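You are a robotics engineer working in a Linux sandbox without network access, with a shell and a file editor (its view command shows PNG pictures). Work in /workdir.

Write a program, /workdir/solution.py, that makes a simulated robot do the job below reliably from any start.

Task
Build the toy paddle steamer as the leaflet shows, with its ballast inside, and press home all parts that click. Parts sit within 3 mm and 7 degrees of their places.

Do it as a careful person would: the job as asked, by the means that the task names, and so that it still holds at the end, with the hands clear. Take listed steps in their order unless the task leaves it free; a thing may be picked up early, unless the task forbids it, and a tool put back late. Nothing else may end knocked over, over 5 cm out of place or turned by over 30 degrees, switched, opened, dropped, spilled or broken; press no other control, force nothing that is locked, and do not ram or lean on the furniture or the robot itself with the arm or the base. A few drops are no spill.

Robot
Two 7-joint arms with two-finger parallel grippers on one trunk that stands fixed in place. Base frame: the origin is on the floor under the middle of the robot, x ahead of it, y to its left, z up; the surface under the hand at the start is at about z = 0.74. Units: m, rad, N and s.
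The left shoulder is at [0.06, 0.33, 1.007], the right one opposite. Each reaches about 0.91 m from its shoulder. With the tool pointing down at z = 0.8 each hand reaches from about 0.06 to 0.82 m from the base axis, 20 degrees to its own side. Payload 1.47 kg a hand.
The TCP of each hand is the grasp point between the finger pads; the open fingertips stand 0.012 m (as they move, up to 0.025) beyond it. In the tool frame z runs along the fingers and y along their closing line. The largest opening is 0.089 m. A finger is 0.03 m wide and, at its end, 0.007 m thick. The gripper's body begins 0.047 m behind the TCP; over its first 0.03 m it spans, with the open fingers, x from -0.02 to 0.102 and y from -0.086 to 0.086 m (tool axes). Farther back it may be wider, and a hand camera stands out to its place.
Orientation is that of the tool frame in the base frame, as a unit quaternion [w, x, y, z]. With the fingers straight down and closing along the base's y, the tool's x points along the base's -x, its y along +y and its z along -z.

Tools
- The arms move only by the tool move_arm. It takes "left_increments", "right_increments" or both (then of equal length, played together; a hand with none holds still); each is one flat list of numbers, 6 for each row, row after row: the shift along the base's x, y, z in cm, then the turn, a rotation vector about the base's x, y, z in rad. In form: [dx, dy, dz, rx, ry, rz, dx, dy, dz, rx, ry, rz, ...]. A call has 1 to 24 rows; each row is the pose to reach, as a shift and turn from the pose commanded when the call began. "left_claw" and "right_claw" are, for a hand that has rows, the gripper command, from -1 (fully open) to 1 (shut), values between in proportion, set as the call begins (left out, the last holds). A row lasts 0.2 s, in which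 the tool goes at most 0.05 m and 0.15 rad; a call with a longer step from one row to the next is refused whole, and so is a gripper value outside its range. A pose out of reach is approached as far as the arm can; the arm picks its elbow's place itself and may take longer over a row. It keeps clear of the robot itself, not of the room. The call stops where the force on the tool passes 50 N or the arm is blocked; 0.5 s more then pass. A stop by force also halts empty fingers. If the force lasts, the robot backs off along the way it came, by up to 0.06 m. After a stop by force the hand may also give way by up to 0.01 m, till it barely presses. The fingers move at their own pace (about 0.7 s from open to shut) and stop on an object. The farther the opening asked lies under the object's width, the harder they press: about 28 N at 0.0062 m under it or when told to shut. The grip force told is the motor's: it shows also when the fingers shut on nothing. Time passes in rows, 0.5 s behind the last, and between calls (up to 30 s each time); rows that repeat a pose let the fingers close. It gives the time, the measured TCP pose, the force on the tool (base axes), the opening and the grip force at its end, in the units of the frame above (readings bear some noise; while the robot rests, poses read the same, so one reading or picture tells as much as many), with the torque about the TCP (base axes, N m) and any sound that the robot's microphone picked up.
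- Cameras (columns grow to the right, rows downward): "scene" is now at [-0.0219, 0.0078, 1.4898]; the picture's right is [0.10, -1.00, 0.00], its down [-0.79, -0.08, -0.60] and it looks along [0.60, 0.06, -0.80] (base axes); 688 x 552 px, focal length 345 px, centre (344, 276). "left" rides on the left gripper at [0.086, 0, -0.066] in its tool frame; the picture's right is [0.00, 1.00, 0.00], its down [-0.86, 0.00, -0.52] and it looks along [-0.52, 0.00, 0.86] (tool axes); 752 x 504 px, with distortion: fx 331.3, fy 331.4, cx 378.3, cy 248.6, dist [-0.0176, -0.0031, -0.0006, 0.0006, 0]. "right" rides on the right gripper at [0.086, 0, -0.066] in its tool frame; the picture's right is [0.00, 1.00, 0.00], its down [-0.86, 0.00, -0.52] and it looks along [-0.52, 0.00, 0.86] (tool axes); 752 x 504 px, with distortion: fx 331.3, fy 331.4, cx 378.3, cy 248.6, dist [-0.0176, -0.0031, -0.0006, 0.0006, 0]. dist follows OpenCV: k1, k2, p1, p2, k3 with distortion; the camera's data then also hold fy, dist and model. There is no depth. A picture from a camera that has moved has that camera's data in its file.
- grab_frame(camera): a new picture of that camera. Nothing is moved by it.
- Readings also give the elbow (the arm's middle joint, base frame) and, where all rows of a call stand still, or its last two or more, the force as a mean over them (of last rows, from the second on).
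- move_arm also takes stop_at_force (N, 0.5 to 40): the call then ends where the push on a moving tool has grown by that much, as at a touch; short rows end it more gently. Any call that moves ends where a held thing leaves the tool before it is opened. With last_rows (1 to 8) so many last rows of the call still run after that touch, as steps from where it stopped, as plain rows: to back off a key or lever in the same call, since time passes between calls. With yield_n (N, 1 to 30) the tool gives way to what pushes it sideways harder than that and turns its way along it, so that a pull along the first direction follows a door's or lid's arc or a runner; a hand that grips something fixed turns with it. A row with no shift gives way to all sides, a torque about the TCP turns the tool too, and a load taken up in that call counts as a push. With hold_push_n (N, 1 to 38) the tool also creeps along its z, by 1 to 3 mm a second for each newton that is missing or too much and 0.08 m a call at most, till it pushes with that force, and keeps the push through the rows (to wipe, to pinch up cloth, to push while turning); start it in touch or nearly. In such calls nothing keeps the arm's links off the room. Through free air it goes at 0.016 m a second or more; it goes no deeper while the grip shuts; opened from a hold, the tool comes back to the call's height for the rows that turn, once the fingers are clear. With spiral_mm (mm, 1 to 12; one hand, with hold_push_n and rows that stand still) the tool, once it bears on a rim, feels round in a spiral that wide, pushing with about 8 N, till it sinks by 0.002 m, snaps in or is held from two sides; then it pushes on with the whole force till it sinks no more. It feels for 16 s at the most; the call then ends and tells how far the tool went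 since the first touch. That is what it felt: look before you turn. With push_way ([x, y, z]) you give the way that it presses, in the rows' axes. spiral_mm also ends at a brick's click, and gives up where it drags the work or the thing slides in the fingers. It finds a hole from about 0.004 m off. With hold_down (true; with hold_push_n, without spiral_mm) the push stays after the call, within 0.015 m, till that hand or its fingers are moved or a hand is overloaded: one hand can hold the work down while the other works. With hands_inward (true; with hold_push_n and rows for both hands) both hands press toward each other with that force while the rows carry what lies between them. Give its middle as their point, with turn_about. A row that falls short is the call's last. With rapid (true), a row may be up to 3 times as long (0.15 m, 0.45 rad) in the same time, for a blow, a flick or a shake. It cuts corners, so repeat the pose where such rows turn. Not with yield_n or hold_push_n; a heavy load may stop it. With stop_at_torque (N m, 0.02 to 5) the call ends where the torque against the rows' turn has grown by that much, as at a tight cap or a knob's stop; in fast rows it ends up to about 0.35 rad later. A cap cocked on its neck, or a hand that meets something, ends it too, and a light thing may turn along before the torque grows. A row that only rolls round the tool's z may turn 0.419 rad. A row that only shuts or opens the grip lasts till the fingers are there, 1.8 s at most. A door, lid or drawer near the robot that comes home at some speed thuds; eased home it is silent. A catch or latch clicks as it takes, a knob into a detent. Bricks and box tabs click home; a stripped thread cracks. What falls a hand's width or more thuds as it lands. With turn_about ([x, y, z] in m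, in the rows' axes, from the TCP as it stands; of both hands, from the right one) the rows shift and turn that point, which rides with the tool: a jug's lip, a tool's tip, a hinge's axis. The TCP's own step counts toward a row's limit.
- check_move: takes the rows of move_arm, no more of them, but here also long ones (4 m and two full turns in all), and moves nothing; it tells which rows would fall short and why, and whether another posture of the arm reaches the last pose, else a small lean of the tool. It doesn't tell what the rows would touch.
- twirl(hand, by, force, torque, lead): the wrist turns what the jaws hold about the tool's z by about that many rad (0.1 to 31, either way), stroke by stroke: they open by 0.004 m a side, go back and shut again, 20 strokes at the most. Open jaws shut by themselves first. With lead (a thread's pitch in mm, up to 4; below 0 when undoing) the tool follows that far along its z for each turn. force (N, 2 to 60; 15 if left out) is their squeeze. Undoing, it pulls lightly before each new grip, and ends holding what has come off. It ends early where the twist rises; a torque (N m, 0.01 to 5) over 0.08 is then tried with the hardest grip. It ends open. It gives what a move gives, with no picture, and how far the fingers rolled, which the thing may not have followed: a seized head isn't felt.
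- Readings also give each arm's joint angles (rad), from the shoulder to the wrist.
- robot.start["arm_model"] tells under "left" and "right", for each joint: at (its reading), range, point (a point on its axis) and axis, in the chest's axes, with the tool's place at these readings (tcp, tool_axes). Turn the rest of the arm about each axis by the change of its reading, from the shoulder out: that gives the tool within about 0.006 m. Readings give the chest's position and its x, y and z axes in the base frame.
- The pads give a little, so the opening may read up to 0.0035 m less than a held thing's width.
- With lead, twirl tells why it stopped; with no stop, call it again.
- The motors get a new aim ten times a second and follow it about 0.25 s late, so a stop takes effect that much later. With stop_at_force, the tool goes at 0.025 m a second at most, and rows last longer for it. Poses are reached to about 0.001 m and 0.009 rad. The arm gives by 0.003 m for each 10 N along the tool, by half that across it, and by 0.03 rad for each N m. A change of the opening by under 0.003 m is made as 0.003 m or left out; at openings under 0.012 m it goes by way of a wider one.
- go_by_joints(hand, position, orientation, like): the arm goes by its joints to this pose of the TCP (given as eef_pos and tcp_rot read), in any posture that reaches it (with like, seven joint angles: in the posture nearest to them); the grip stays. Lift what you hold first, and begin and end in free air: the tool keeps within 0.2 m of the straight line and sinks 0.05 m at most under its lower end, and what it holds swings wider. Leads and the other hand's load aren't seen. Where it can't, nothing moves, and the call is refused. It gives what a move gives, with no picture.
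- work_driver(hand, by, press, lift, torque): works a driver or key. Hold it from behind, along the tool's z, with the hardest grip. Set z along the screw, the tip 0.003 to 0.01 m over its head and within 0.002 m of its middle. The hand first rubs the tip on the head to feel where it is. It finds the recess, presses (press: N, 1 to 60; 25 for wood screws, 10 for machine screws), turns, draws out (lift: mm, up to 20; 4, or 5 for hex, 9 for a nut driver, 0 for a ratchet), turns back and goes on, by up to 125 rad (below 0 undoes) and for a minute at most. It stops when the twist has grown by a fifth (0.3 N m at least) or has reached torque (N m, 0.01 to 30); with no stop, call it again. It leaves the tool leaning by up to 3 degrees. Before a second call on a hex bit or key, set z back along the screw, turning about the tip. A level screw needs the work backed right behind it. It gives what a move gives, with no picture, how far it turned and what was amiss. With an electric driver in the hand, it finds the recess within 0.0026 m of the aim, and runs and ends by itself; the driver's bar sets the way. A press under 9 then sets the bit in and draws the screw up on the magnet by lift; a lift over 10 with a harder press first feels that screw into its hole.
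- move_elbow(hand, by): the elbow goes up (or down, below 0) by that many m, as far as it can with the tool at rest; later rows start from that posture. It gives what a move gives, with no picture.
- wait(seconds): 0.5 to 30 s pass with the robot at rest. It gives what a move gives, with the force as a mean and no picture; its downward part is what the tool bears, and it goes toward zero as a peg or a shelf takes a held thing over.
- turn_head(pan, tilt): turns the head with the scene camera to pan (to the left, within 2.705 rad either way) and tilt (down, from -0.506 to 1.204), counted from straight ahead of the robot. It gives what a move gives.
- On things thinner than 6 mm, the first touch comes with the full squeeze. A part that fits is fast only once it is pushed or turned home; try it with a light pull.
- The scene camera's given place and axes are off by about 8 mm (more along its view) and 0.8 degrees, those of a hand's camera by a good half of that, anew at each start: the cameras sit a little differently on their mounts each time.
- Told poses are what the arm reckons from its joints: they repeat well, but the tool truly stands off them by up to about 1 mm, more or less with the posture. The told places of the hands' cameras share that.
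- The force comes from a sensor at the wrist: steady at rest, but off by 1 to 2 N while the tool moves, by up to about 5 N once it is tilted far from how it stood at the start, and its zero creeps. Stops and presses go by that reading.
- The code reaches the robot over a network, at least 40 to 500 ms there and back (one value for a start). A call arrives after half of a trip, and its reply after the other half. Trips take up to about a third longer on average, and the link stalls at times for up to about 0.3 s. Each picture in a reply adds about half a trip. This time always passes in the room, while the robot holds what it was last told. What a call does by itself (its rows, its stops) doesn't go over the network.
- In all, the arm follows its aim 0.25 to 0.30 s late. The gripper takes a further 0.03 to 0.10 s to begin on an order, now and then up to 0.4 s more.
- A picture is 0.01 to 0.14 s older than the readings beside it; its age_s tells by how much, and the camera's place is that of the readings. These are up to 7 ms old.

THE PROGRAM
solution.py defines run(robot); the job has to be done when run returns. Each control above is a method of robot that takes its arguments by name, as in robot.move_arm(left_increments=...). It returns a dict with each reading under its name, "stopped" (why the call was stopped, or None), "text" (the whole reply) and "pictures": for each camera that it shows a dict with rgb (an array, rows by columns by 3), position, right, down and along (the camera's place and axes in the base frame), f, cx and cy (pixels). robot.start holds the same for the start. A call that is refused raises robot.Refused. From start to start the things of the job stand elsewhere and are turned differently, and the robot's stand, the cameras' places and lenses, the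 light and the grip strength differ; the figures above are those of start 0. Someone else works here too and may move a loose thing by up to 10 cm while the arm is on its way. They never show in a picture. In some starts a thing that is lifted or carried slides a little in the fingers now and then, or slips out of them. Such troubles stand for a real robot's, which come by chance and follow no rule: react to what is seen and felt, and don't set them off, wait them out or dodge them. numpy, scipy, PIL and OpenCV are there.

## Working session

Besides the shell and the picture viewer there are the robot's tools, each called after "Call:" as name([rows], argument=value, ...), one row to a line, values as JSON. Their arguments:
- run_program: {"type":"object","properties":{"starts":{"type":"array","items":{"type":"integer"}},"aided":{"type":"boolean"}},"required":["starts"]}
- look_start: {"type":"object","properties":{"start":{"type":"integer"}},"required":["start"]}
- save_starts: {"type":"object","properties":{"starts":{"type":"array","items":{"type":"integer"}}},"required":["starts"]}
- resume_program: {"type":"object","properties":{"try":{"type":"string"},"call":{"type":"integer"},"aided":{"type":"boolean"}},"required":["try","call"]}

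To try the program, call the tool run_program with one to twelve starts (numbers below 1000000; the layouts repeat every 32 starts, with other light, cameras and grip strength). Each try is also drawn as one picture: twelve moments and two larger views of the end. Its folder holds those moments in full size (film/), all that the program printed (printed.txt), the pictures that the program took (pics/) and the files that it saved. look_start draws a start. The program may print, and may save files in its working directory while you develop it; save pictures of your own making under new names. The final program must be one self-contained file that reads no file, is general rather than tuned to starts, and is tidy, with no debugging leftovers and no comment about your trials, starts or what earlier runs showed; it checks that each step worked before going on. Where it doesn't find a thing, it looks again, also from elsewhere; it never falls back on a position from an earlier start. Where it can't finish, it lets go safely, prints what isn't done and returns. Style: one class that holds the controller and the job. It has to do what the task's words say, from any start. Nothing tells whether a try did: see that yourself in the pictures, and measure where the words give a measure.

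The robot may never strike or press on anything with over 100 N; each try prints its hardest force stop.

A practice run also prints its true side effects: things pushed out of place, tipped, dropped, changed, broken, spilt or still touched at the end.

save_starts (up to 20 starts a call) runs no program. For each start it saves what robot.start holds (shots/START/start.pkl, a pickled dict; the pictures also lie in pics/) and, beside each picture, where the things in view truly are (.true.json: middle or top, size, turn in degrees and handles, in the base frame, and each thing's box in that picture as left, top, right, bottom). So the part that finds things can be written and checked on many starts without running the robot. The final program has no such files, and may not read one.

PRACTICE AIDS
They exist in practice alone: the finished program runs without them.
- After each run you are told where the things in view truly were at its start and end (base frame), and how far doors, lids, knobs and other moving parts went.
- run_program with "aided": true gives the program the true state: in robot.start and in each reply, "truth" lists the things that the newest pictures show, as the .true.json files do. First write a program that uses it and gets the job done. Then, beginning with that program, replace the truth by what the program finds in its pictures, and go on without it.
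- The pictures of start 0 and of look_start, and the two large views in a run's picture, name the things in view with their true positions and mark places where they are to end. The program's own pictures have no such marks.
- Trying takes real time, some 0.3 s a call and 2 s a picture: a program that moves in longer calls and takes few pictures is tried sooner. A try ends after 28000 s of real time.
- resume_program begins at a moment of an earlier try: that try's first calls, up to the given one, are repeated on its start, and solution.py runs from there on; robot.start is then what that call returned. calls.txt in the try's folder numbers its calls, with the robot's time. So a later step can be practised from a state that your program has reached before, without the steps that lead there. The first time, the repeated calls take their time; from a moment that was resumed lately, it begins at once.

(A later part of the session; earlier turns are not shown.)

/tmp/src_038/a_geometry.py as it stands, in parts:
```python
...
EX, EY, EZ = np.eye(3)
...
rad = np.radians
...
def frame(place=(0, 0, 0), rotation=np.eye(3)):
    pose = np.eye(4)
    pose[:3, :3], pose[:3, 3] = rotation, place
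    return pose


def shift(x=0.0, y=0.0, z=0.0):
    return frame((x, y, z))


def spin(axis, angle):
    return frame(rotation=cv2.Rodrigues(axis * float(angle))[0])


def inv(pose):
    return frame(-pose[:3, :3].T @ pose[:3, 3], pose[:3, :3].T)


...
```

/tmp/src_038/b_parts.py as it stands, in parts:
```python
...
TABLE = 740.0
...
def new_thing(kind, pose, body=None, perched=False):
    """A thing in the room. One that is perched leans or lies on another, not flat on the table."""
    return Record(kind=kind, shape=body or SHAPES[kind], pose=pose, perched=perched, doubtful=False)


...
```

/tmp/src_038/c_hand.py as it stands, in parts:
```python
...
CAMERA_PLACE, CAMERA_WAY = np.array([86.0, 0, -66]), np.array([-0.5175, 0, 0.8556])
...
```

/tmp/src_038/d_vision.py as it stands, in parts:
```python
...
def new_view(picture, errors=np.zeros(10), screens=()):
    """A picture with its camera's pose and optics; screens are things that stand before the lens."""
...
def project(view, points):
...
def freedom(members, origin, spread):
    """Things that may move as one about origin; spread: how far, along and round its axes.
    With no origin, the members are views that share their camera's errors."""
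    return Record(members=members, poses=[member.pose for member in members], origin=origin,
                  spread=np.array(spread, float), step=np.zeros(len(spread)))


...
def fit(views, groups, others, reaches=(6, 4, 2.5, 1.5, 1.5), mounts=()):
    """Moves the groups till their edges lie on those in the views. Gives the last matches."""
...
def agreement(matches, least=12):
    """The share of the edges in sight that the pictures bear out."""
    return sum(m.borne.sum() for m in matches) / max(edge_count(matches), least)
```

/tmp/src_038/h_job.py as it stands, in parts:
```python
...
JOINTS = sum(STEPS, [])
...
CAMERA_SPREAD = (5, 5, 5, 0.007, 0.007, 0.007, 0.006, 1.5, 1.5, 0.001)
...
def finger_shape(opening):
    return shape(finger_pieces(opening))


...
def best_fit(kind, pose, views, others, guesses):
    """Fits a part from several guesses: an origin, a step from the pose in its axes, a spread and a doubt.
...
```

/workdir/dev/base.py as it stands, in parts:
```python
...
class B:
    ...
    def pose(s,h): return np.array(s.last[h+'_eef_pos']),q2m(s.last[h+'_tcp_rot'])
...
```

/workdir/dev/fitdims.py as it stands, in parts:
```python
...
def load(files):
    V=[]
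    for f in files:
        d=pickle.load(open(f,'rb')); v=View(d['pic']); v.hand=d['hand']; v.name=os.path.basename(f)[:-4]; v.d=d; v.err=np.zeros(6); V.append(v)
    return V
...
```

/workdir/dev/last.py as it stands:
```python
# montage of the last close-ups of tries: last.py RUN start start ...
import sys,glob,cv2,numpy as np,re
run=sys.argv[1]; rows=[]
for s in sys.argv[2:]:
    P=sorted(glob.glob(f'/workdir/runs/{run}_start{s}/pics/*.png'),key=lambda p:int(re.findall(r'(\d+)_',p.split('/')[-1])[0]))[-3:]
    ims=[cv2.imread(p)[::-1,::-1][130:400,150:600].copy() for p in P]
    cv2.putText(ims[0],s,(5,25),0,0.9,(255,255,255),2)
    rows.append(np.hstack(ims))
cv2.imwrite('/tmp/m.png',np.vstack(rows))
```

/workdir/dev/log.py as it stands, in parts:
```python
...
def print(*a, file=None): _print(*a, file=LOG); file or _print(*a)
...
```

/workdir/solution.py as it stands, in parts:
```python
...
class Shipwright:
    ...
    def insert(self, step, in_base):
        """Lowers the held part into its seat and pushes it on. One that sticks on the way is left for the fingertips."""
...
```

View /tmp/m.png

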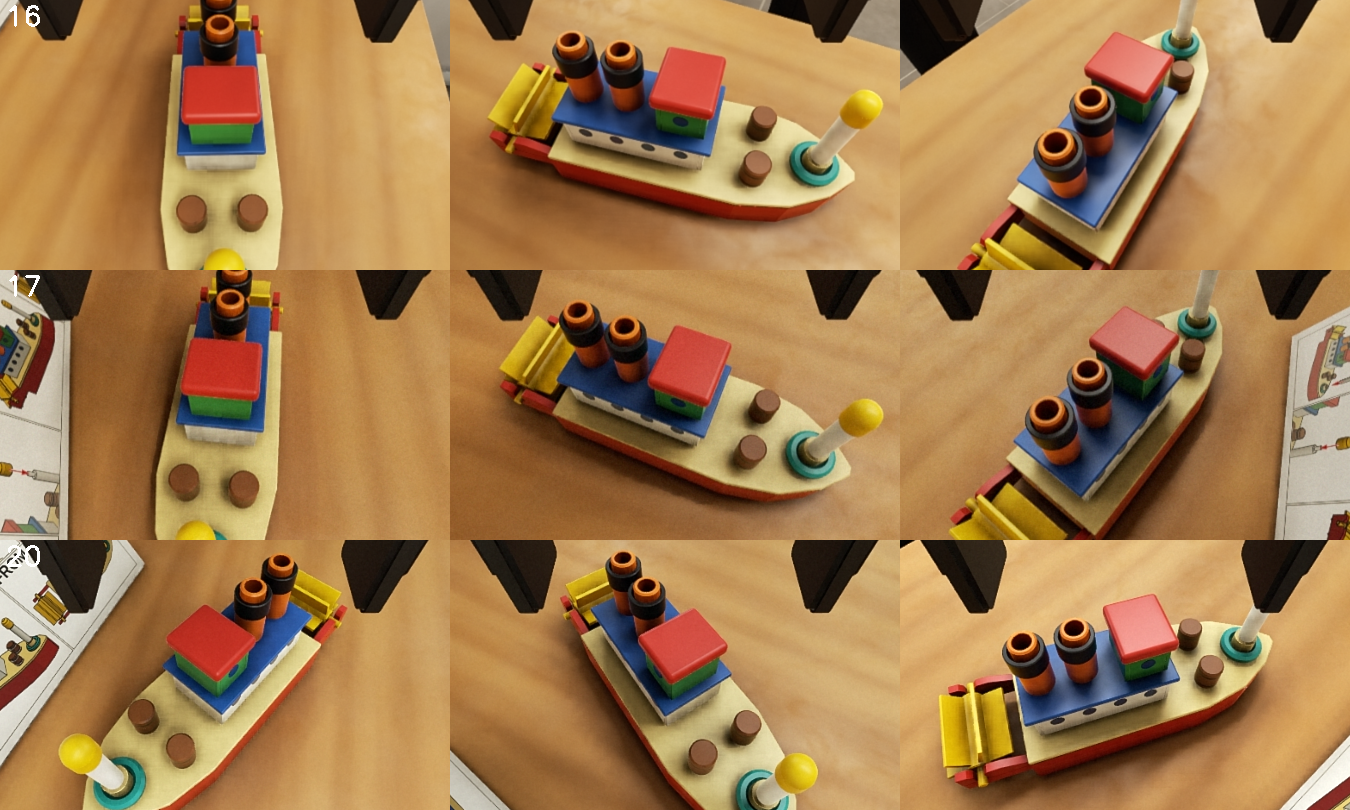

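```bash
cd /workdir; cat > dev/meas.py <<'E'
# true end places (copied from the replies) against the seats, in the hull's frame
import numpy as np
from scipy.optimize import least_squares
SEAT=dict(hull=[(-24,0,760)],wheel=[(-140,0,769.7)],deck=[(0,0,781.3)],cabin=[(-46.2,0,793.5)],sun=[(-46.2,0,812.8)],house=[(-15.2,0,825.7)],roof=[(-15.2,0,840.2)],
 funnel=[(-83.2,0,835.7),(-54.2,0,835.7)],band=[(-83.2,0,845.8),(-54.2,0,845.8)],ring=[(75.8,0,782.3)],barrel=[(36,18,789.3),(36,-18,789.3)],mast=[(75.8,0,815.8)],lamp=[(75.8,0,851.5)])
def check(s,yaw,text):
    P=[(w.split()[0],np.array(w.split()[1:4],float),w.split()[4:]) for w in text.split(';')]
    h=P[0][1]
    def errs(q):
        c,n=np.cos(q[2]),np.sin(q[2]); R=np.array([[c,-n,0],[n,c,0],[0,0,1]])
        return [min((p-(R@(np.array(t)+(24,0,0))+(q[0],q[1],0)) for t in SEAT[k]),key=np.linalg.norm) for k,p,_ in P]
    q=least_squares(lambda q:np.r_[np.ravel(errs(q)),20*(q[:2]-h[:2]),300*(q[2]-np.radians(yaw))],[h[0],h[1],np.radians(yaw)]).x
    E=[np.linalg.norm(e) for e in errs(q)]
    A=[abs((float(a[0])-yaw+90)%180-90) for k,p,a in P if a]
    print(s,'worst %.1f mm (%s), worst turn %.0f deg, %d parts listed'%(max(E),P[int(np.argmax(E))][0],max(A),len(P)))
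if __name__=='__main__':
    check(16,99,'hull 627 -83 760;wheel 645 -198 770 -81;band 637 -141 846;band 633 -112 846;mast 612 16 816;ring 612 16 783;deck 624 -59 782 99;cabin 631 -105 794 -81;sun 631 -105 813 99;house 626 -74 826 -81;roof 626 -74 841 -81;funnel 632 -113 836;barrel 600 -27 790;funnel 637 -141 836;barrel 636 -21 790')
    check(17,85,'hull 660 -140 760;wheel 650 -256 770 -95;band 658 -170 846;mast 669 -40 816;ring 670 -41 783;deck 663 -116 782 85;cabin 659 -162 794 -95;sun 659 -162 813 85;house 661 -131 826 85;roof 661 -131 841 85;funnel 655 -199 836;barrel 648 -79 790;funnel 658 -170 836;barrel 684 -82 791')
    check(18,-95,'hull 627 63 760;wheel 638 179 770 -95;band 632 121 846;band 630 92 846;mast 619 -36 816;ring 619 -36 783;deck 625 39 782 -95;cabin 629 85 794 85;sun 629 85 813 -95;house 626 54 826 86;roof 626 54 841 -94;funnel 632 122 836;barrel 640 2 791;funnel 630 93 836;barrel 604 5 790;lamp 619 -36 852')
    check(19,90,'hull 537 21 760;wheel 538 -95 770 -90;band 537 -38 846;band 537 -8 846;mast 537 121 816;ring 538 121 783;deck 537 45 782 90;cabin 537 -1 794 90;sun 537 -1 813 90;house 537 30 826 -90;roof 537 30 841 -90;funnel 537 -9 836;barrel 519 81 790;funnel 537 -38 836;barrel 555 81 791;lamp 537 121 852')
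    check(20,60,'hull 601 -60 760;wheel 544 -161 770 -119;mast 651 27 816;ring 650 27 783;deck 613 -39 782 60;cabin 590 -79 794 60;sun 590 -79 813 60;house 605 -52 826 -120;roof 605 -52 841 -120;funnel 571 -111 836;barrel 615 1 790;funnel 586 -86 836;barrel 646 -17 791')
    check(21,90,'hull 573 14 760;wheel 572 -102 770 -91;band 573 -16 846;band 572 -46 846;mast 573 114 816;ring 573 114 783;deck 573 38 782 90;cabin 572 -8 794 -91;sun 572 -8 813 89;house 573 23 826 -91;roof 573 23 841 -90;funnel 572 -45 836;barrel 591 74 790;funnel 572 -16 836;barrel 555 74 791;lamp 573 114 852')
    check(22,-86,'hull 551 141 760;wheel 543 256 770 -86;band 549 171 846;band 547 199 846;mast 559 41 816;ring 558 41 783;deck 553 117 782 -86;cabin 550 163 794 94;sun 550 163 813 -86;house 552 132 826 95;roof 552 132 841 95;funnel 547 200 836;barrel 573 83 791;funnel 549 171 836;barrel 538 80 791;lamp 559 41 852')
    check(23,-89,'hull 674 109 760;wheel 672 224 770 -89;band 672 167 846;band 674 139 846;mast 677 9 816;ring 676 9 783;deck 675 85 782 -89;cabin 674 131 794 91;sun 674 131 813 -89;house 675 100 826 -88;roof 675 100 841 92;funnel 673 168 836;barrel 694 49 791;funnel 674 139 836;barrel 658 48 790;lamp 677 9 852')
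    check(24,-102,'hull 638 53 760;wheel 664 167 770 -102;band 645 82 846;band 651 111 846;mast 617 -44 816;ring 617 -45 783;deck 633 30 782 -102;cabin 643 75 794 -102;sun 643 75 813 -102;house 636 44 826 -102;roof 636 44 841 78;funnel 650 111 836;barrel 643 -9 791;funnel 644 83 836;barrel 608 -2 790;lamp 617 -44 852')
    check(25,-94,'hull 518 19 760;wheel 525 135 770 -94;band 522 78 846;band 520 49 846;mast 512 -80 816;ring 512 -80 783;deck 517 -5 782 -94;cabin 520 41 794 -94;sun 520 41 813 -94;house 518 10 826 -94;roof 518 10 841 -94;funnel 520 49 836;barrel 532 -42 791;funnel 522 78 836;barrel 496 -39 790;lamp 512 -80 852')
E
python dev/meas.py; ls runs/038_start17/pics | grep png | tr '\n' ' '; echo; grep -v "move_arm$" runs/038_start17/calls.txt | sed -n 25,70p | tr '\n' ';'
```

```text
16 worst 1.5 mm (band), worst turn 0 deg, 15 parts listed
17 worst 1.9 mm (barrel), worst turn 0 deg, 14 parts listed
18 worst 1.7 mm (barrel), worst turn 1 deg, 16 parts listed
19 worst 1.7 mm (barrel), worst turn 0 deg, 16 parts listed
20 worst 1.8 mm (barrel), worst turn 1 deg, 13 parts listed
21 worst 1.7 mm (barrel), worst turn 1 deg, 16 parts listed
22 worst 1.8 mm (barrel), worst turn 1 deg, 16 parts listed
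23 worst 1.9 mm (barrel), worst turn 1 deg, 16 parts listed
24 worst 1.8 mm (barrel), worst turn 0 deg, 16 parts listed
25 worst 1.7 mm (barrel), worst turn 0 deg, 16 parts listed
000_left.png 000_right.png 000_scene.png 009_left.png 012_left.png 014_left.png 017_left.png 019_left.png 022_left.png 027_right.png 030_right.png 032_right.png 035_right.png 037_right.png 040_right.png 046_left.png 050_left.png 055_right.png 059_right.png 065_right.png 075_right.png 078_right.png 090_right.png 092_right.png 095_right.png 100_right.png 102_right.png 104_right.png 110_right.png 118_right.png 121_right.png 136_right.png 143_right.png 151_right.png 153_right.png 160_right.png 165_left.png 172_left.png 175_left.png 195_right.png 202_right.png 204_right.png 220_left.png 226_left.png 228_left.png 256_right.png 274_right.png 283_right.png 285_right.png 302_right.png 311_right.png 323_right.png 330_right.png 332_right.png 352_right.png 358_right.png 360_right.png 371_right.png 375_right.png 381_right.png 383_right.png 400_right.png 405_right.png 413_right.png 421_right.png 428_right.png 430_right.png 446_right.png 453_right.png 455_right.png 474_right.png 481_right.png 483_right.png 496_right.png 500_right.png 508_right.png 510_right.png 530_right.png 539_right.png 549_left.png 556_left.png 558_left.png 577_right.png 584_right.png 586_right.png 597_right.png 601_right.png 607_right.png 609_right.png 629_right.png 631_right.png 633_right.png 
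75 223.1 s grab_frame;77 233.8 s go_by_joints;79 239.0 s grab_frame;81 242.7 s grab_frame;83 246.3 s grab_frame;85 253.1 s go_by_joints;88 259.4 s grab_frame;95 271.9 s grab_frame;98 274.9 s grab_frame;112 292.3 s grab_frame;114 298.4 s go_by_joints;118 305.8 s grab_frame;125 317.8 s grab_frame;127 320.1 s grab_frame;134 332.5 s grab_frame;138 342.6 s grab_frame;145 354.1 s grab_frame;147 356.2 s grab_frame;166 388.8 s grab_frame;172 400.4 s grab_frame;174 402.5 s grab_frame;189 428.6 s grab_frame;195 440.9 s grab_frame;197 442.7 s grab_frame;220 476.8 s go_by_joints;223 482.5 s grab_frame;240 525.9 s grab_frame;248 540.5 s grab_frame;250 542.3 s grab_frame;262 576.8 s go_by_joints;266 585.8 s grab_frame;274 597.2 s grab_frame;281 612.0 s go_by_joints;285 619.4 s grab_frame;292 633.4 s grab_frame;294 635.4 s grab_frame;310 662.6 s go_by_joints;313 667.4 s grab_frame;319 678.0 s grab_frame;321 679.9 s grab_frame;331 696.9 s grab_frame;335 706.5 s grab_frame;341 716.6 s grab_frame;343 718.5 s grab_frame;359 740.6 s grab_frame;364 756.4 s grab_frame;
```

```bash
cd /workdir; sed -n '50,90p' runs/038_start17/calls.txt | tr '\n' ';'; python - <<'E'
import cv2,numpy as np
ims=[]
for n in ('065','075','078','090','092','095','100','102','104'):
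    im=cv2.resize(cv2.imread(f'/workdir/runs/038_start17/pics/{n}_right.png')[::-1,::-1],None,fx=0.6,fy=0.6); cv2.putText(im,n,(5,25),0,0.9,(255,255,255),2); ims.append(im)
cv2.imwrite('/tmp/m.png',np.vstack([np.hstack(ims[i:i+3]) for i in (0,3,6)]))
E
```

```text
50 172.1 s grab_frame;51 173.3 s move_arm;52 175.1 s move_arm;53 176.5 s move_arm;54 178.2 s move_arm;55 182.3 s move_arm;56 184.5 s move_arm;57 186.4 s move_arm;58 186.5 s grab_frame;59 190.9 s move_arm;60 192.8 s move_arm;61 192.9 s grab_frame;62 194.2 s move_arm;63 197.6 s move_arm;64 198.9 s move_arm;65 200.8 s move_arm;66 202.1 s move_arm;67 204.2 s move_arm;68 208.9 s move_arm;69 210.5 s move_arm;70 215.6 s move_arm;71 215.7 s grab_frame;72 219.2 s move_arm;73 219.4 s grab_frame;74 223.0 s move_arm;75 223.1 s grab_frame;76 232.5 s move_arm;77 233.8 s go_by_joints;78 238.9 s move_arm;79 239.0 s grab_frame;80 242.6 s move_arm;81 242.7 s grab_frame;82 246.2 s move_arm;83 246.3 s grab_frame;84 251.7 s move_arm;85 253.1 s go_by_joints;86 254.4 s move_arm;87 259.2 s move_arm;88 259.4 s grab_frame;89 260.6 s move_arm;90 262.3 s move_arm;
```

View /tmp/m.png

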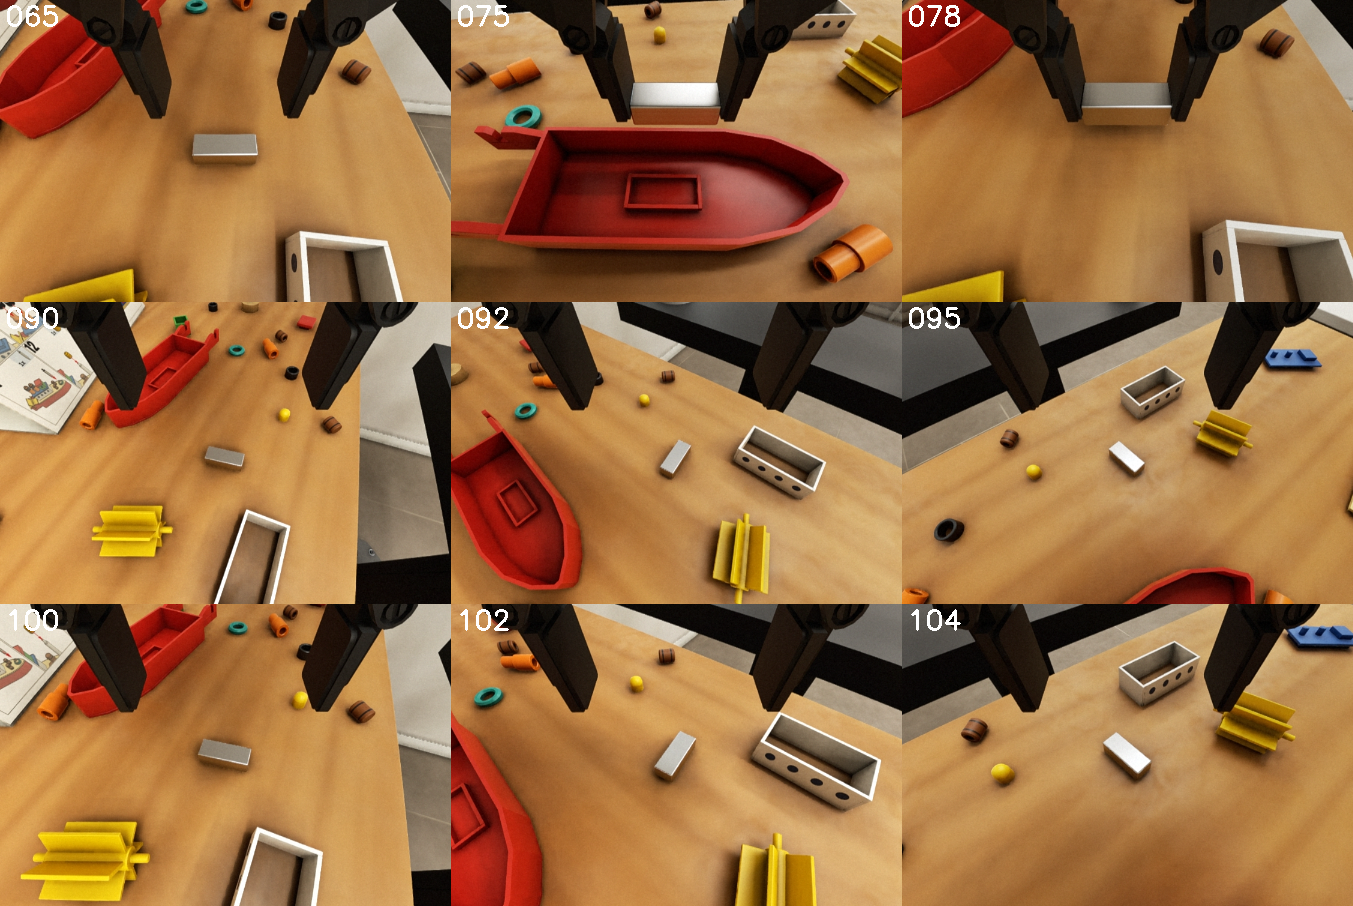

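```bash
cd /workdir
cp solution.py solution_038.bak
```

```text
(no output)
```

Call:
run_program(starts=[26,27,28,29,30,31])

```text
start 26: the program ran to its end; ended at 1071 s after 524 calls; force stops 0; side effects: none; picture: runs/039_start26/film.png
truly, at the start (base frame, m): toy hull middle [0.499, -0.016, 0.76], turned 63.0 degrees; ballast block middle [0.741, -0.086, 0.748], turned 64.0 degrees; paddle wheel middle [0.458, 0.22, 0.762], turned -125.0 degrees; funnel band middle [0.628, 0.019, 0.747], turned -38.0 degrees; funnel band middle [0.427, -0.219, 0.747], turned 120.0 degrees; toy mast middle [0.542, -0.302, 0.781], turned -98.0 degrees; life ring middle [0.361, -0.229, 0.744], turned -40.0 degrees; main deck middle [0.73, 0.417, 0.753], turned 37.0 degrees; long cabin middle [0.658, 0.205, 0.755], turned 63.0 degrees; sun deck middle [0.49, 0.426, 0.752], turned -122.0 degrees; wheelhouse middle [0.365, 0.066, 0.753], turned -111.0 degrees; wheelhouse roof middle [0.353, -0.119, 0.747], turned 28.0 degrees; toy funnel middle [0.636, -0.053, 0.75], turned -33.0 degrees; toy barrel middle [0.408, -0.418, 0.749], turned -38.0 degrees; toy funnel middle [0.74, -0.22, 0.75], turned -180.0 degrees; toy barrel middle [0.491, -0.197, 0.749], turned 38.0 degrees
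truly, at the end (base frame, m): toy hull middle [0.505, -0.018, 0.76], turned 63.0 degrees; paddle wheel middle [0.452, -0.12, 0.77], turned -117.0 degrees; funnel band middle [0.491, -0.044, 0.846], turned -22.0 degrees; funnel band middle [0.478, -0.07, 0.846], turned 63.0 degrees; toy mast middle [0.551, 0.071, 0.816], turned -65.0 degrees; life ring middle [0.551, 0.071, 0.783], turned 67.0 degrees; main deck middle [0.516, 0.004, 0.782], turned 63.0 degrees; long cabin middle [0.494, -0.037, 0.794], turned -117.0 degrees; sun deck middle [0.494, -0.037, 0.813], turned 63.0 degrees; wheelhouse middle [0.509, -0.01, 0.826], turned -117.0 degrees; wheelhouse roof middle [0.509, -0.01, 0.841], turned -117.0 degrees; toy funnel middle [0.491, -0.044, 0.836], turned 107.0 degrees; toy barrel middle [0.549, 0.027, 0.791], turned 3.0 degrees; toy funnel middle [0.477, -0.07, 0.836], turned -57.0 degrees; toy barrel middle [0.516, 0.044, 0.79], turned 126.0 degrees; mast lamp middle [0.551, 0.071, 0.852], turned 0.0 degrees
Setback: the sun deck is not where it was.
The paddle steamer is built.

start 27: the program ran to its end; ended at 918 s after 482 calls; force stops 0; side effects: none; picture: runs/039_start27/film.png
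truly, at the start (base frame, m): toy hull middle [0.543, 0.15, 0.76], turned -177.0 degrees; ballast block middle [0.679, 0.3, 0.748], turned 173.0 degrees; paddle wheel middle [0.508, 0.278, 0.762], turned -96.0 degrees; funnel band middle [0.629, -0.071, 0.747], turned 111.0 degrees; funnel band middle [0.808, -0.26, 0.747], turned -179.0 degrees; toy mast middle [0.688, -0.287, 0.781], turned -107.0 degrees; life ring middle [0.582, 0.026, 0.744], turned 29.0 degrees; main deck middle [0.602, 0.512, 0.753], turned 160.0 degrees; long cabin middle [0.596, 0.361, 0.755], turned 85.0 degrees; sun deck middle [0.436, 0.478, 0.752], turned 95.0 degrees; wheelhouse middle [0.58, -0.067, 0.753], turned 4.0 degrees; wheelhouse roof middle [0.467, -0.246, 0.747], turned 100.0 degrees; toy funnel middle [0.596, -0.164, 0.75], turned 175.0 degrees; toy barrel middle [0.6, -0.253, 0.749], turned -78.0 degrees; toy funnel middle [0.699, -0.012, 0.75], turned -144.0 degrees; toy barrel middle [0.644, -0.214, 0.749], turned -20.0 degrees
truly, at the end (base frame, m): toy hull middle [0.546, 0.15, 0.76], turned -177.0 degrees; paddle wheel middle [0.663, 0.153, 0.77], turned -177.0 degrees; funnel band middle [0.605, 0.153, 0.846], turned 129.0 degrees; funnel band middle [0.576, 0.151, 0.846], turned -148.0 degrees; toy mast middle [0.446, 0.145, 0.816], turned -56.0 degrees; life ring middle [0.446, 0.145, 0.783], turned 37.0 degrees; main deck middle [0.522, 0.148, 0.782], turned -177.0 degrees; long cabin middle [0.568, 0.151, 0.794], turned 3.0 degrees; sun deck middle [0.568, 0.151, 0.813], turned -177.0 degrees; wheelhouse middle [0.537, 0.149, 0.826], turned 3.0 degrees; wheelhouse roof middle [0.537, 0.149, 0.841], turned -177.0 degrees; toy funnel middle [0.605, 0.152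, 0.836], turned 78.0 degrees; toy barrel middle [0.487, 0.129, 0.79], turned -85.0 degrees; toy funnel middle [0.576, 0.151, 0.836], turned -132.0 degrees; toy barrel middle [0.486, 0.165, 0.791], turned 93.0 degrees; mast lamp middle [0.446, 0.145, 0.852], turned 110.0 degrees
The paddle steamer is built.

start 28: the program ran to its end; ended at 1170 s after 610 calls; force stops 0; side effects: none; picture: runs/039_start28/film.png
truly, at the start (base frame, m): toy hull middle [0.681, 0.122, 0.76], turned -80.0 degrees; ballast block middle [0.569, -0.035, 0.748], turned -159.0 degrees; paddle wheel middle [0.528, 0.209, 0.762], turned -54.0 degrees; funnel band middle [0.539, 0.03, 0.747], turned 111.0 degrees; funnel band middle [0.648, -0.06, 0.747], turned -172.0 degrees; toy mast middle [0.611, -0.175, 0.781], turned -108.0 degrees; life ring middle [0.723, -0.089, 0.744], turned -36.0 degrees; main deck middle [0.849, 0.44, 0.753], turned 136.0 degrees; long cabin middle [0.683, 0.362, 0.755], turned -84.0 degrees; sun deck middle [0.506, 0.392, 0.752], turned 166.0 degrees; wheelhouse middle [0.496, -0.256, 0.753], turned -129.0 degrees; wheelhouse roof middle [0.522, -0.133, 0.747], turned 24.0 degrees; toy funnel middle [0.447, -0.148, 0.75], turned -145.0 degrees; toy barrel middle [0.582, -0.109, 0.749], turned 17.0 degrees; toy funnel middle [0.787, -0.063, 0.75], turned -157.0 degrees; toy barrel middle [0.638, -0.373, 0.749], turned 126.0 degrees
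truly, at the end (base frame, m): toy hull middle [0.668, 0.157, 0.76], turned -105.0 degrees; paddle wheel middle [0.698, 0.27, 0.77], turned -105.0 degrees; funnel band middle [0.684, 0.215, 0.846], turned -160.0 degrees; funnel band middle [0.676, 0.186, 0.846], turned 128.0 degrees; toy mast middle [0.642, 0.061, 0.816], turned -124.0 degrees; life ring middle [0.642, 0.061, 0.783], turned -21.0 degrees; main deck middle [0.662, 0.134, 0.782], turned -105.0 degrees; long cabin middle [0.674, 0.179, 0.794], turned -105.0 degrees; sun deck middle [0.674, 0.179, 0.813], turned -105.0 degrees; wheelhouse middle [0.666, 0.149, 0.826], turned 75.0 degrees; wheelhouse roof middle [0.666, 0.149, 0.841], turned -105.0 degrees; toy funnel middle [0.684, 0.214, 0.836], turned 90.0 degrees; toy barrel middle [0.67, 0.095, 0.79], turned 105.0 degrees; toy funnel middle [0.676, 0.186, 0.836], turned -90.0 degrees; toy barrel middle [0.635, 0.104, 0.791], turned 150.0 degrees; mast lamp middle [0.642, 0.061, 0.852], turned -1.0 degrees
Setback: the wheel is not where it was.
The paddle steamer is built.

start 29: the program ran to its end; ended at 1210 s after 573 calls; force stops 0; side effects: none; picture: runs/039_start29/film.png
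truly, at the start (base frame, m): toy hull middle [0.61, 0.038, 0.76], turned -90.0 degrees; ballast block middle [0.775, 0.034, 0.748], turned 172.0 degrees; paddle wheel middle [0.581, 0.269, 0.762], turned -77.0 degrees; funnel band middle [0.59, -0.402, 0.747], turned 138.0 degrees; funnel band middle [0.442, -0.111, 0.747], turned 148.0 degrees; toy mast middle [0.577, -0.307, 0.781], turned -53.0 degrees; life ring middle [0.78, -0.283, 0.744], turned 35.0 degrees; main deck middle [0.781, 0.338, 0.753], turned 22.0 degrees; long cabin middle [0.734, 0.178, 0.755], turned -100.0 degrees; sun deck middle [0.591, 0.412, 0.752], turned -168.0 degrees; wheelhouse middle [0.499, 0.033, 0.753], turned -124.0 degrees; wheelhouse roof middle [0.426, -0.375, 0.747], turned -4.0 degrees; toy funnel middle [0.704, -0.021, 0.75], turned -121.0 degrees; toy barrel middle [0.694, -0.355, 0.749], turned 179.0 degrees; toy funnel middle [0.575, -0.195, 0.75], turned -178.0 degrees; toy barrel middle [0.65, -0.164, 0.749], turned 26.0 degrees
truly, at the end (base frame, m): toy hull middle [0.613, 0.038, 0.76], turned -90.0 degrees; paddle wheel middle [0.614, 0.154, 0.77], turned -90.0 degrees; funnel band middle [0.614, 0.097, 0.846], turned -87.0 degrees; funnel band middle [0.613, 0.068, 0.846], turned 120.0 degrees; toy mast middle [0.614, -0.061, 0.816], turned -25.0 degrees; life ring middle [0.613, -0.062, 0.783], turned 79.0 degrees; main deck middle [0.613, 0.014, 0.782], turned -90.0 degrees; long cabin middle [0.613, 0.06, 0.794], turned 90.0 degrees; sun deck middle [0.613, 0.06, 0.813], turned -90.0 degrees; wheelhouse middle [0.613, 0.029, 0.826], turned -90.0 degrees; wheelhouse roof middle [0.613, 0.029, 0.841], turned 90.0 degrees; toy funnel middle [0.613,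 0.097, 0.836], turned 165.0 degrees; toy barrel middle [0.595, -0.022, 0.79], turned -124.0 degrees; toy funnel middle [0.613, 0.068, 0.836], turned -135.0 degrees; toy barrel middle [0.631, -0.021, 0.79], turned -26.0 degrees; mast lamp middle [0.613, -0.061, 0.852], turned -127.0 degrees
Setback: the cabin is not where it was.
The paddle steamer is built.

start 30: the program ran to its end; ended at 1133 s after 540 calls; force stops 0; side effects: none; picture: runs/039_start30/film.png
truly, at the start (base frame, m): toy hull middle [0.59, 0.081, 0.76], turned 21.0 degrees; ballast block middle [0.508, -0.227, 0.748], turned -137.0 degrees; paddle wheel middle [0.519, 0.283, 0.762], turned -111.0 degrees; funnel band middle [0.398, -0.106, 0.747], turned 104.0 degrees; funnel band middle [0.518, -0.14, 0.747], turned -141.0 degrees; toy mast middle [0.653, -0.374, 0.781], turned -125.0 degrees; life ring middle [0.869, -0.247, 0.744], turned -7.0 degrees; main deck middle [0.659, 0.297, 0.753], turned -72.0 degrees; long cabin middle [0.688, 0.515, 0.755], turned -162.0 degrees; sun deck middle [0.471, 0.398, 0.752], turned 164.0 degrees; wheelhouse middle [0.685, -0.051, 0.753], turned -23.0 degrees; wheelhouse roof middle [0.594, -0.29, 0.747], turned -163.0 degrees; toy funnel middle [0.684, -0.194, 0.75], turned 99.0 degrees; toy barrel middle [0.796, -0.156, 0.749], turned 152.0 degrees; toy funnel middle [0.663, -0.286, 0.75], turned -98.0 degrees; toy barrel middle [0.622, -0.1, 0.749], turned -24.0 degrees
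truly, at the end (base frame, m): toy hull middle [0.59, 0.082, 0.76], turned 22.0 degrees; paddle wheel middle [0.483, 0.038, 0.77], turned -158.0 degrees; funnel band middle [0.536, 0.06, 0.846], turned 171.0 degrees; funnel band middle [0.563, 0.071, 0.846], turned -133.0 degrees; toy mast middle [0.683, 0.121, 0.816], turned -132.0 degrees; life ring middle [0.683, 0.12, 0.783], turned 14.0 degrees; main deck middle [0.612, 0.091, 0.782], turned 22.0 degrees; long cabin middle [0.57, 0.074, 0.794], turned -158.0 degrees; sun deck middle [0.57, 0.074, 0.813], turned 22.0 degrees; wheelhouse middle [0.599, 0.086, 0.826], turned 23.0 degrees; wheelhouse roof middle [0.599, 0.086, 0.841], turned -158.0 degrees; toy funnel middle [0.536, 0.06, 0.836], turned 142.0 degrees; toy barrel middle [0.639, 0.122, 0.79], turned 93.0 degrees; toy funnel middle [0.563, 0.071, 0.836], turned 83.0 degrees; toy barrel middle [0.653, 0.088, 0.791], turned -117.0 degrees; mast lamp middle [0.683, 0.121, 0.852], turned 140.0 degrees
Setback: the barrel is not where it was.
The paddle steamer is built.

start 31: the program ran to its end; ended at 963 s after 498 calls; force stops 0; side effects: none; picture: runs/039_start31/film.png
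truly, at the start (base frame, m): toy hull middle [0.572, 0.219, 0.76], turned 7.0 degrees; ballast block middle [0.429, 0.087, 0.748], turned 145.0 degrees; paddle wheel middle [0.415, 0.344, 0.762], turned -64.0 degrees; funnel band middle [0.712, 0.034, 0.747], turned 143.0 degrees; funnel band middle [0.611, -0.108, 0.747], turned -132.0 degrees; toy mast middle [0.548, -0.171, 0.781], turned -74.0 degrees; life ring middle [0.401, -0.334, 0.744], turned -88.0 degrees; main deck middle [0.623, 0.472, 0.753], turned -82.0 degrees; long cabin middle [0.466, 0.457, 0.755], turned -167.0 degrees; sun deck middle [0.467, 0.571, 0.752], turned 59.0 degrees; wheelhouse middle [0.516, -0.102, 0.753], turned -5.0 degrees; wheelhouse roof middle [0.528, 0.322, 0.747], turned 15.0 degrees; toy funnel middle [0.56, -0.007, 0.75], turned -61.0 degrees; toy barrel middle [0.353, -0.235, 0.749], turned 68.0 degrees; toy funnel middle [0.44, -0.095, 0.75], turned 60.0 degrees; toy barrel middle [0.438, -0.269, 0.749], turned -180.0 degrees
truly, at the end (base frame, m): toy hull middle [0.574, 0.219, 0.76], turned 8.0 degrees; paddle wheel middle [0.459, 0.202, 0.77], turned -172.0 degrees; funnel band middle [0.516, 0.21, 0.846], turned -180.0 degrees; funnel band middle [0.545, 0.215, 0.846], turned -94.0 degrees; toy mast middle [0.673, 0.234, 0.816], turned -35.0 degrees; life ring middle [0.673, 0.233, 0.783], turned -94.0 degrees; main deck middle [0.598, 0.223, 0.782], turned 8.0 degrees; long cabin middle [0.553, 0.216, 0.794], turned -172.0 degrees; sun deck middle [0.553, 0.216, 0.813], turned 8.0 degrees; wheelhouse middle [0.583, 0.22, 0.826], turned 8.0 degrees; wheelhouse roof middle [0.583, 0.22, 0.841], turned 9.0 degrees; toy funnel middle [0.545, 0.215, 0.836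], turned -164.0 degrees; toy barrel middle [0.631, 0.246, 0.791], turned 83.0 degrees; toy funnel middle [0.516, 0.21, 0.836], turned 158.0 degrees; toy barrel middle [0.636, 0.21, 0.79], turned -81.0 degrees; mast lamp middle [0.673, 0.234, 0.852], turned -141.0 degrees
The paddle steamer is built.
```

```bash
cd /workdir; python - <<'E'
import sys; sys.path.insert(0,'dev')
from meas import check
check(26,63,'hull 505 -18 760;wheel 452 -120 770 -117;band 491 -44 846;band 478 -70 846;mast 551 71 816;ring 551 71 783;deck 516 4 782 63;cabin 494 -37 794 -117;sun 494 -37 813 63;house 509 -10 826 -117;roof 509 -10 841 -117;funnel 491 -44 836;barrel 549 27 791;funnel 477 -70 836;barrel 516 44 790;lamp 551 71 852')
check(27,-177,'hull 546 150 760;wheel 663 153 770 -177;band 605 153 846;band 576 151 846;mast 446 145 816;ring 446 145 783;deck 522 148 782 -177;cabin 568 151 794 3;sun 568 151 813 -177;house 537 149 826 3;roof 537 149 841 -177;funnel 605 152 836;barrel 487 129 790;funnel 576 151 836;barrel 486 165 791;lamp 446 145 852')
check(28,-105,'hull 668 157 760;wheel 698 270 770 -105;band 684 215 846;band 676 186 846;mast 642 61 816;ring 642 61 783;deck 662 134 782 -105;cabin 674 179 794 -105;sun 674 179 813 -105;house 666 149 826 75;roof 666 149 841 -105;funnel 684 214 836;barrel 670 95 790;funnel 676 186 836;barrel 635 104 791;lamp 642 61 852')
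check(29,-90,'hull 613 38 760;wheel 614 154 770 -90;band 614 97 846;band 613 68 846;mast 614 -61 816;ring 613 -62 783;deck 613 14 782 -90;cabin 613 60 794 90;sun 613 60 813 -90;house 613 29 826 -90;roof 613 29 841 90;funnel 613 97 836;barrel 595 -22 790;funnel 613 68 836;barrel 631 -21 790;lamp 613 -61 852')
check(30,22,'hull 590 82 760;wheel 483 38 770 -158;band 536 60 846;band 563 71 846;mast 683 121 816;ring 683 120 783;deck 612 91 782 22;cabin 570 74 794 -158;sun 570 74 813 22;house 599 86 826 23;roof 599 86 841 -158;funnel 536 60 836;barrel 639 122 790;funnel 563 71 836;barrel 653 88 791;lamp 683 121 852')
check(31,8,'hull 574 219 760;wheel 459 202 770 -172;band 516 210 846;band 545 215 846;mast 673 234 816;ring 673 233 783;deck 598 223 782 8;cabin 553 216 794 -172;sun 553 216 813 8;house 583 220 826 8;roof 583 220 841 9;funnel 545 215 836;barrel 631 246 791;funnel 516 210 836;barrel 636 210 790;lamp 673 234 852')
E
python - <<'E'
import glob,cv2,numpy as np,re
ims=[]
for d in sorted(glob.glob('/workdir/runs/03[89]_start*')):
    s=d.split('start')[1]
    if s in('16','17','20'): continue
    p=sorted(glob.glob(d+'/pics/*.png'),key=lambda p:int(p.split('/')[-1].split('_')[0]))[-2]
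    im=cv2.resize(cv2.imread(p)[::-1,::-1][90:420,140:612],None,fx=0.75,fy=0.75,interpolation=cv2.INTER_AREA); cv2.putText(im,s,(5,25),0,0.9,(255,255,255),2); ims.append(im)
ims+=[0*ims[0]]*(-len(ims)%4)
cv2.imwrite('/tmp/m.png',np.vstack([np.hstack(ims[i:i+4]) for i in range(0,len(ims),4)]))
E
cmp solution.py /tmp/solution_038.py && echo "solution.py unchanged"; awk 'length>130' solution.py | wc -l; grep -n -i "start [0-9]\|trial\|debug\|harness\|runs/" solution.py | head
```

```text
26 worst 1.8 mm (barrel), worst turn 0 deg, 16 parts listed
27 worst 2.9 mm (wheel), worst turn 0 deg, 16 parts listed
28 worst 1.7 mm (barrel), worst turn 0 deg, 16 parts listed
29 worst 1.3 mm (mast), worst turn 0 deg, 16 parts listed
30 worst 1.8 mm (barrel), worst turn 1 deg, 16 parts listed
31 worst 1.8 mm (barrel), worst turn 1 deg, 16 parts listed
solution.py unchanged
0
964:            trial = nudged(pose, share * random.normal(size=6) * (random.random(6) < 0.5) * np.repeat([body.extent / 2, 1], 3))
965:            if (value := cover(trial @ to_middle)) > best:
966:                best, pose = value, trial
```

View /tmp/m.png

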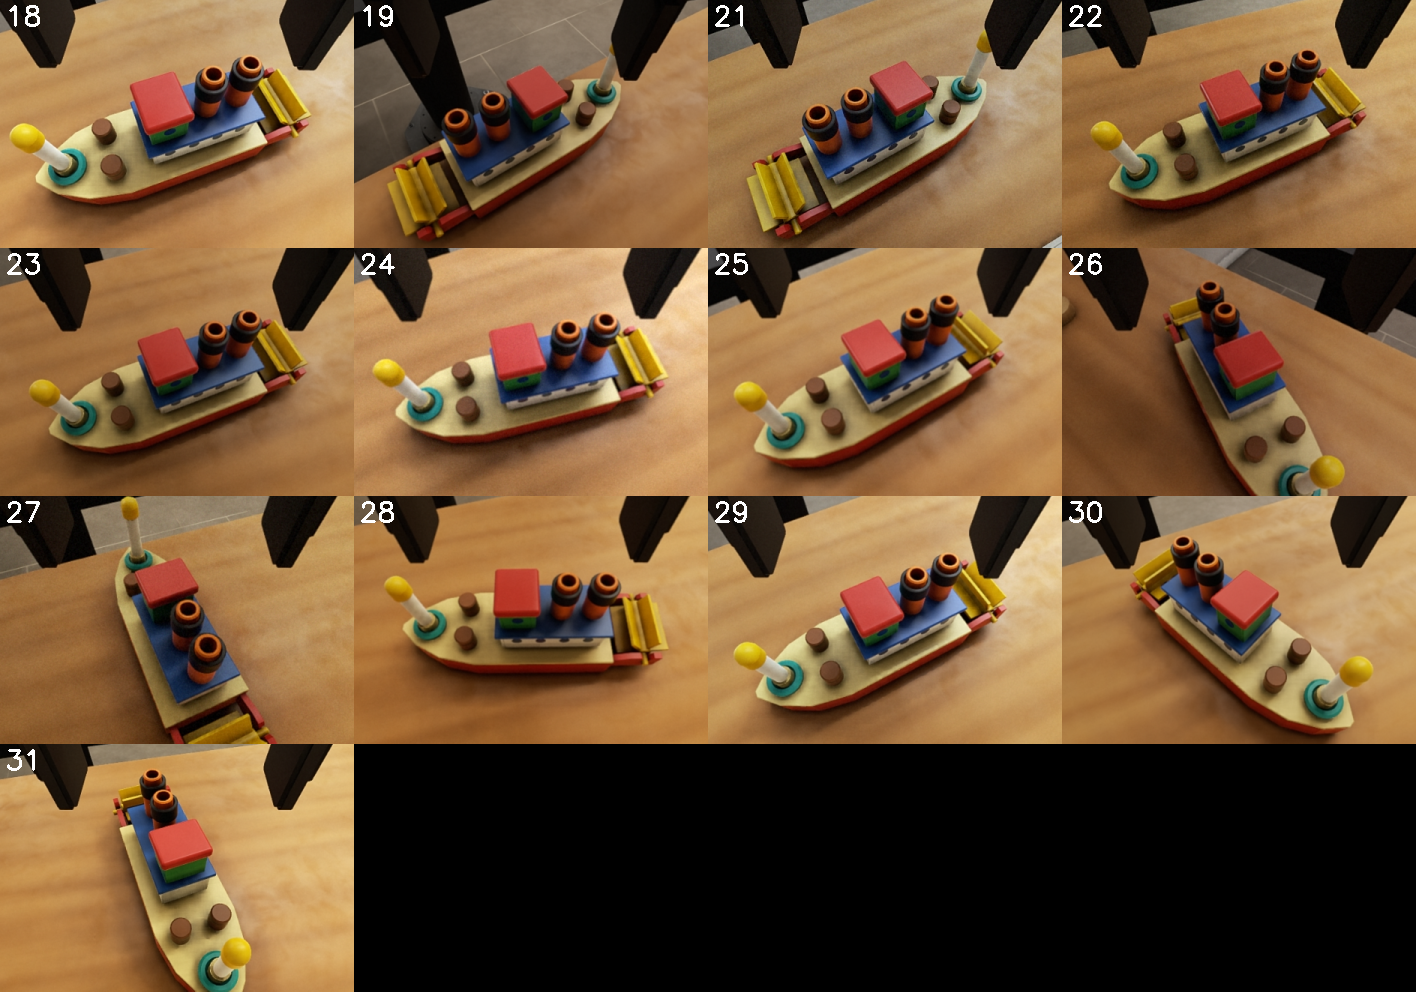

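```bash
cd /workdir; cat > dev/t_wheel.py <<'E'
# wheel's offset from its seat in the last close-ups of tries
import sys,glob,json
exec(''.join(open(f).read() for f in sorted(glob.glob('/workdir/src/*.py'))))
np.set_printoptions(suppress=True,precision=2,linewidth=200)
def measure(run,s,x,y,yaw,show=False):
    P=sorted(glob.glob(f'/workdir/runs/{run}_start{s}/pics/*.png'),key=lambda p:int(p.split('/')[-1].split('_')[0]))[-3:]
    views=[]
    for p in P:
        d=json.load(open(p[:-3]+'json')); d=d.get('camera',d) if isinstance(d.get('camera'),dict) else d
        d['rgb']=cv2.imread(p)[:,:,::-1]; v=new_view(d)
        tool=v.told@inv(frame(CAMERA_PLACE,np.c_[EY,np.cross(CAMERA_WAY,EY),CAMERA_WAY])); v.screens=[Record(shape=finger_shape(89),pose=tool)]; views.append(v)
    H=shift(x,y,TABLE)@spin(EZ,rad(yaw))@shift(24); boat={'hull':new_thing('hull',H)}
    for j in JOINTS: boat[j.name]=new_thing(j.kind,boat[j.base].pose@j.seat)
    wheel=boat['paddle wheel']; rigid=[p for p in boat.values() if p is not wheel]; every=list(boat.values())
    cam=freedom(views,None,CAMERA_SPREAD)
    fit(views,[freedom(rigid,H,(1,1,0.3,0.002,0.002,0.01))],every,(16,12,9,6,4,2.5),[cam])
    for v in views:
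        c=freedom([v],None,(1,1,1,0.003,0.003,0.003,1e-4,0.01,0.01,1e-5)); v.told=v.pose; v.optics=np.r_[v.focal,v.centre,v.lens]
        m=fit([v],[freedom(rigid,H,np.full(6,1e-5))],every,(3,2,1.5,1.5),[c])
    seat=boat['hull'].pose@JOINTS[1].seat
    seen=best_fit('wheel',seat,views,rigid,[(seat,(0,a,0,0,ph,0),(1.5,2,1.5,0.03,0.1,0.03),0) for ph in rad(np.arange(-30,30,10)) for a in (-2,0,2)])
    o=(inv(seat)@seen.pose)[:3,3]
    print(s,'boat fit %.2f wheel fit %.2f'%(agreement(m),seen.score),'offset along/across/up',o,'= %.1f mm'%norm(o))
    if show:
        ims=[]
        for v in views:
            u=project(v,seat[None,:3,3])[0].round().astype(int); im=cv2.copyMakeBorder(np.clip(v.image,0,255).astype(np.uint8)[:,:,::-1],80,80,80,80,0)
            ims.append(cv2.resize(im[u[1]:u[1]+160,u[0]:u[0]+160][::-1,::-1],None,fx=2.8,fy=2.8,interpolation=cv2.INTER_CUBIC))
        cv2.imwrite('/tmp/m.png',np.hstack(ims))
for a in [('039',27,546,150,-177,True),('039',26,505,-18,63),('039',28,668,157,-105),('039',29,613,38,-90),('039',30,590,82,22),('039',31,574,219,8),('038',16,627,-83,99),('038',17,660,-140,85),('038',18,627,63,-95),('038',19,537,21,90),('038',20,601,-60,60),('038',21,573,14,90),('038',22,551,141,-86),('038',23,674,109,-89),('038',24,638,53,-102),('038',25,518,19,-94)]: measure(*a)
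E
cat runs/039_start27/pics/000_left.json | head -c 600; echo; python dev/t_wheel.py
```

```text
{"position": [0.3149, 0.23, 1.1284], "right": [0.0011, 1.0, -0.0012], "down": [0.8573, -0.0002, 0.5149], "along": [0.5149, -0.0016, -0.8573], "f": 331.3, "cx": 378.3, "cy": 248.6, "fy": 331.4, "dist": [-0.0176, -0.0031, -0.0006, 0.0006, 0], "model": "radial", "age_s": 0.02}
27 boat fit 0.78 wheel fit 0.79 offset along/across/up [-0.6   1.64 -0.85] = 1.9 mm
26 boat fit 0.78 wheel fit 0.71 offset along/across/up [ 0.58  0.12 -1.23] = 1.4 mm
28 boat fit 0.77 wheel fit 0.69 offset along/across/up [-0.76 -0.72 -1.23] = 1.6 mm
29 boat fit 0.78 wheel fit 0.75 offset along/across/up [ 0.67  0.62 -0.54] = 1.1 mm
30 boat fit 0.83 wheel fit 0.77 offset along/across/up [-0.38 -0.2  -1.03] = 1.1 mm
31 boat fit 0.84 wheel fit 0.73 offset along/across/up [-0.7  -0.21 -0.66] = 1.0 mm
16 boat fit 0.84 wheel fit 0.74 offset along/across/up [-0.16  0.37 -0.44] = 0.6 mm
17 boat fit 0.81 wheel fit 0.75 offset along/across/up [-0.42  0.61 -0.7 ] = 1.0 mm
18 boat fit 0.79 wheel fit 0.77 offset along/across/up [-0.35  1.43 -0.69] = 1.6 mm
19 boat fit 0.85 wheel fit 0.78 offset along/across/up [ 0.04 -1.04 -0.92] = 1.4 mm
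20 boat fit 0.84 wheel fit 0.77 offset along/across/up [-0.08 -0.76 -0.35] = 0.8 mm
21 boat fit 0.86 wheel fit 0.80 offset along/across/up [ 0.17 -0.06 -0.89] = 0.9 mm
22 boat fit 0.77 wheel fit 0.77 offset along/across/up [ 0.72  0.22 -0.51] = 0.9 mm
23 boat fit 0.80 wheel fit 0.68 offset along/across/up [-0.09  0.7  -0.28] = 0.8 mm
24 boat fit 0.76 wheel fit 0.67 offset along/across/up [-0.7   1.45 -0.87] = 1.8 mm
25 boat fit 0.77 wheel fit 0.71 offset along/across/up [-0.14 -0.61 -0.3 ] = 0.7 mm
```

View /tmp/m.png

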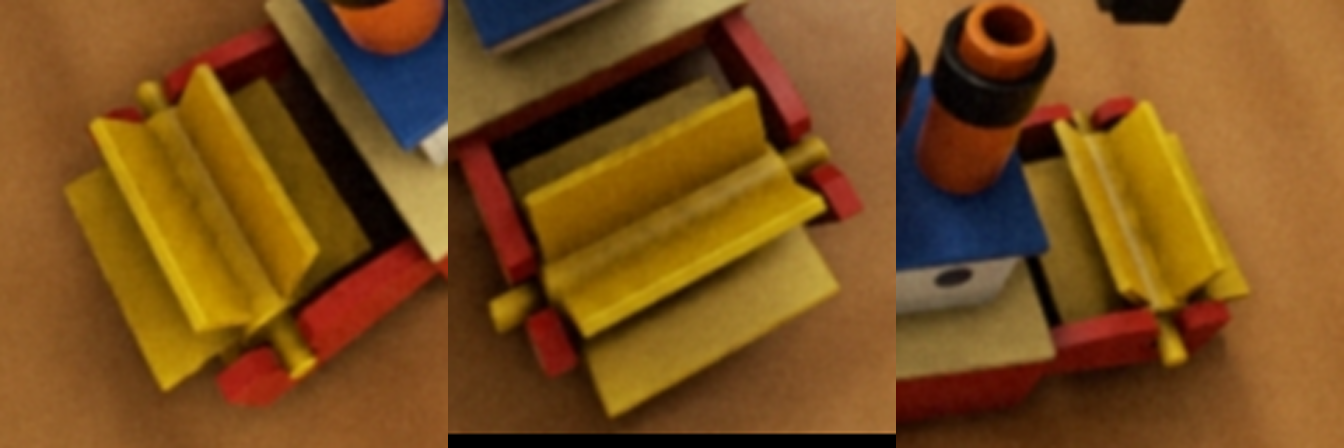

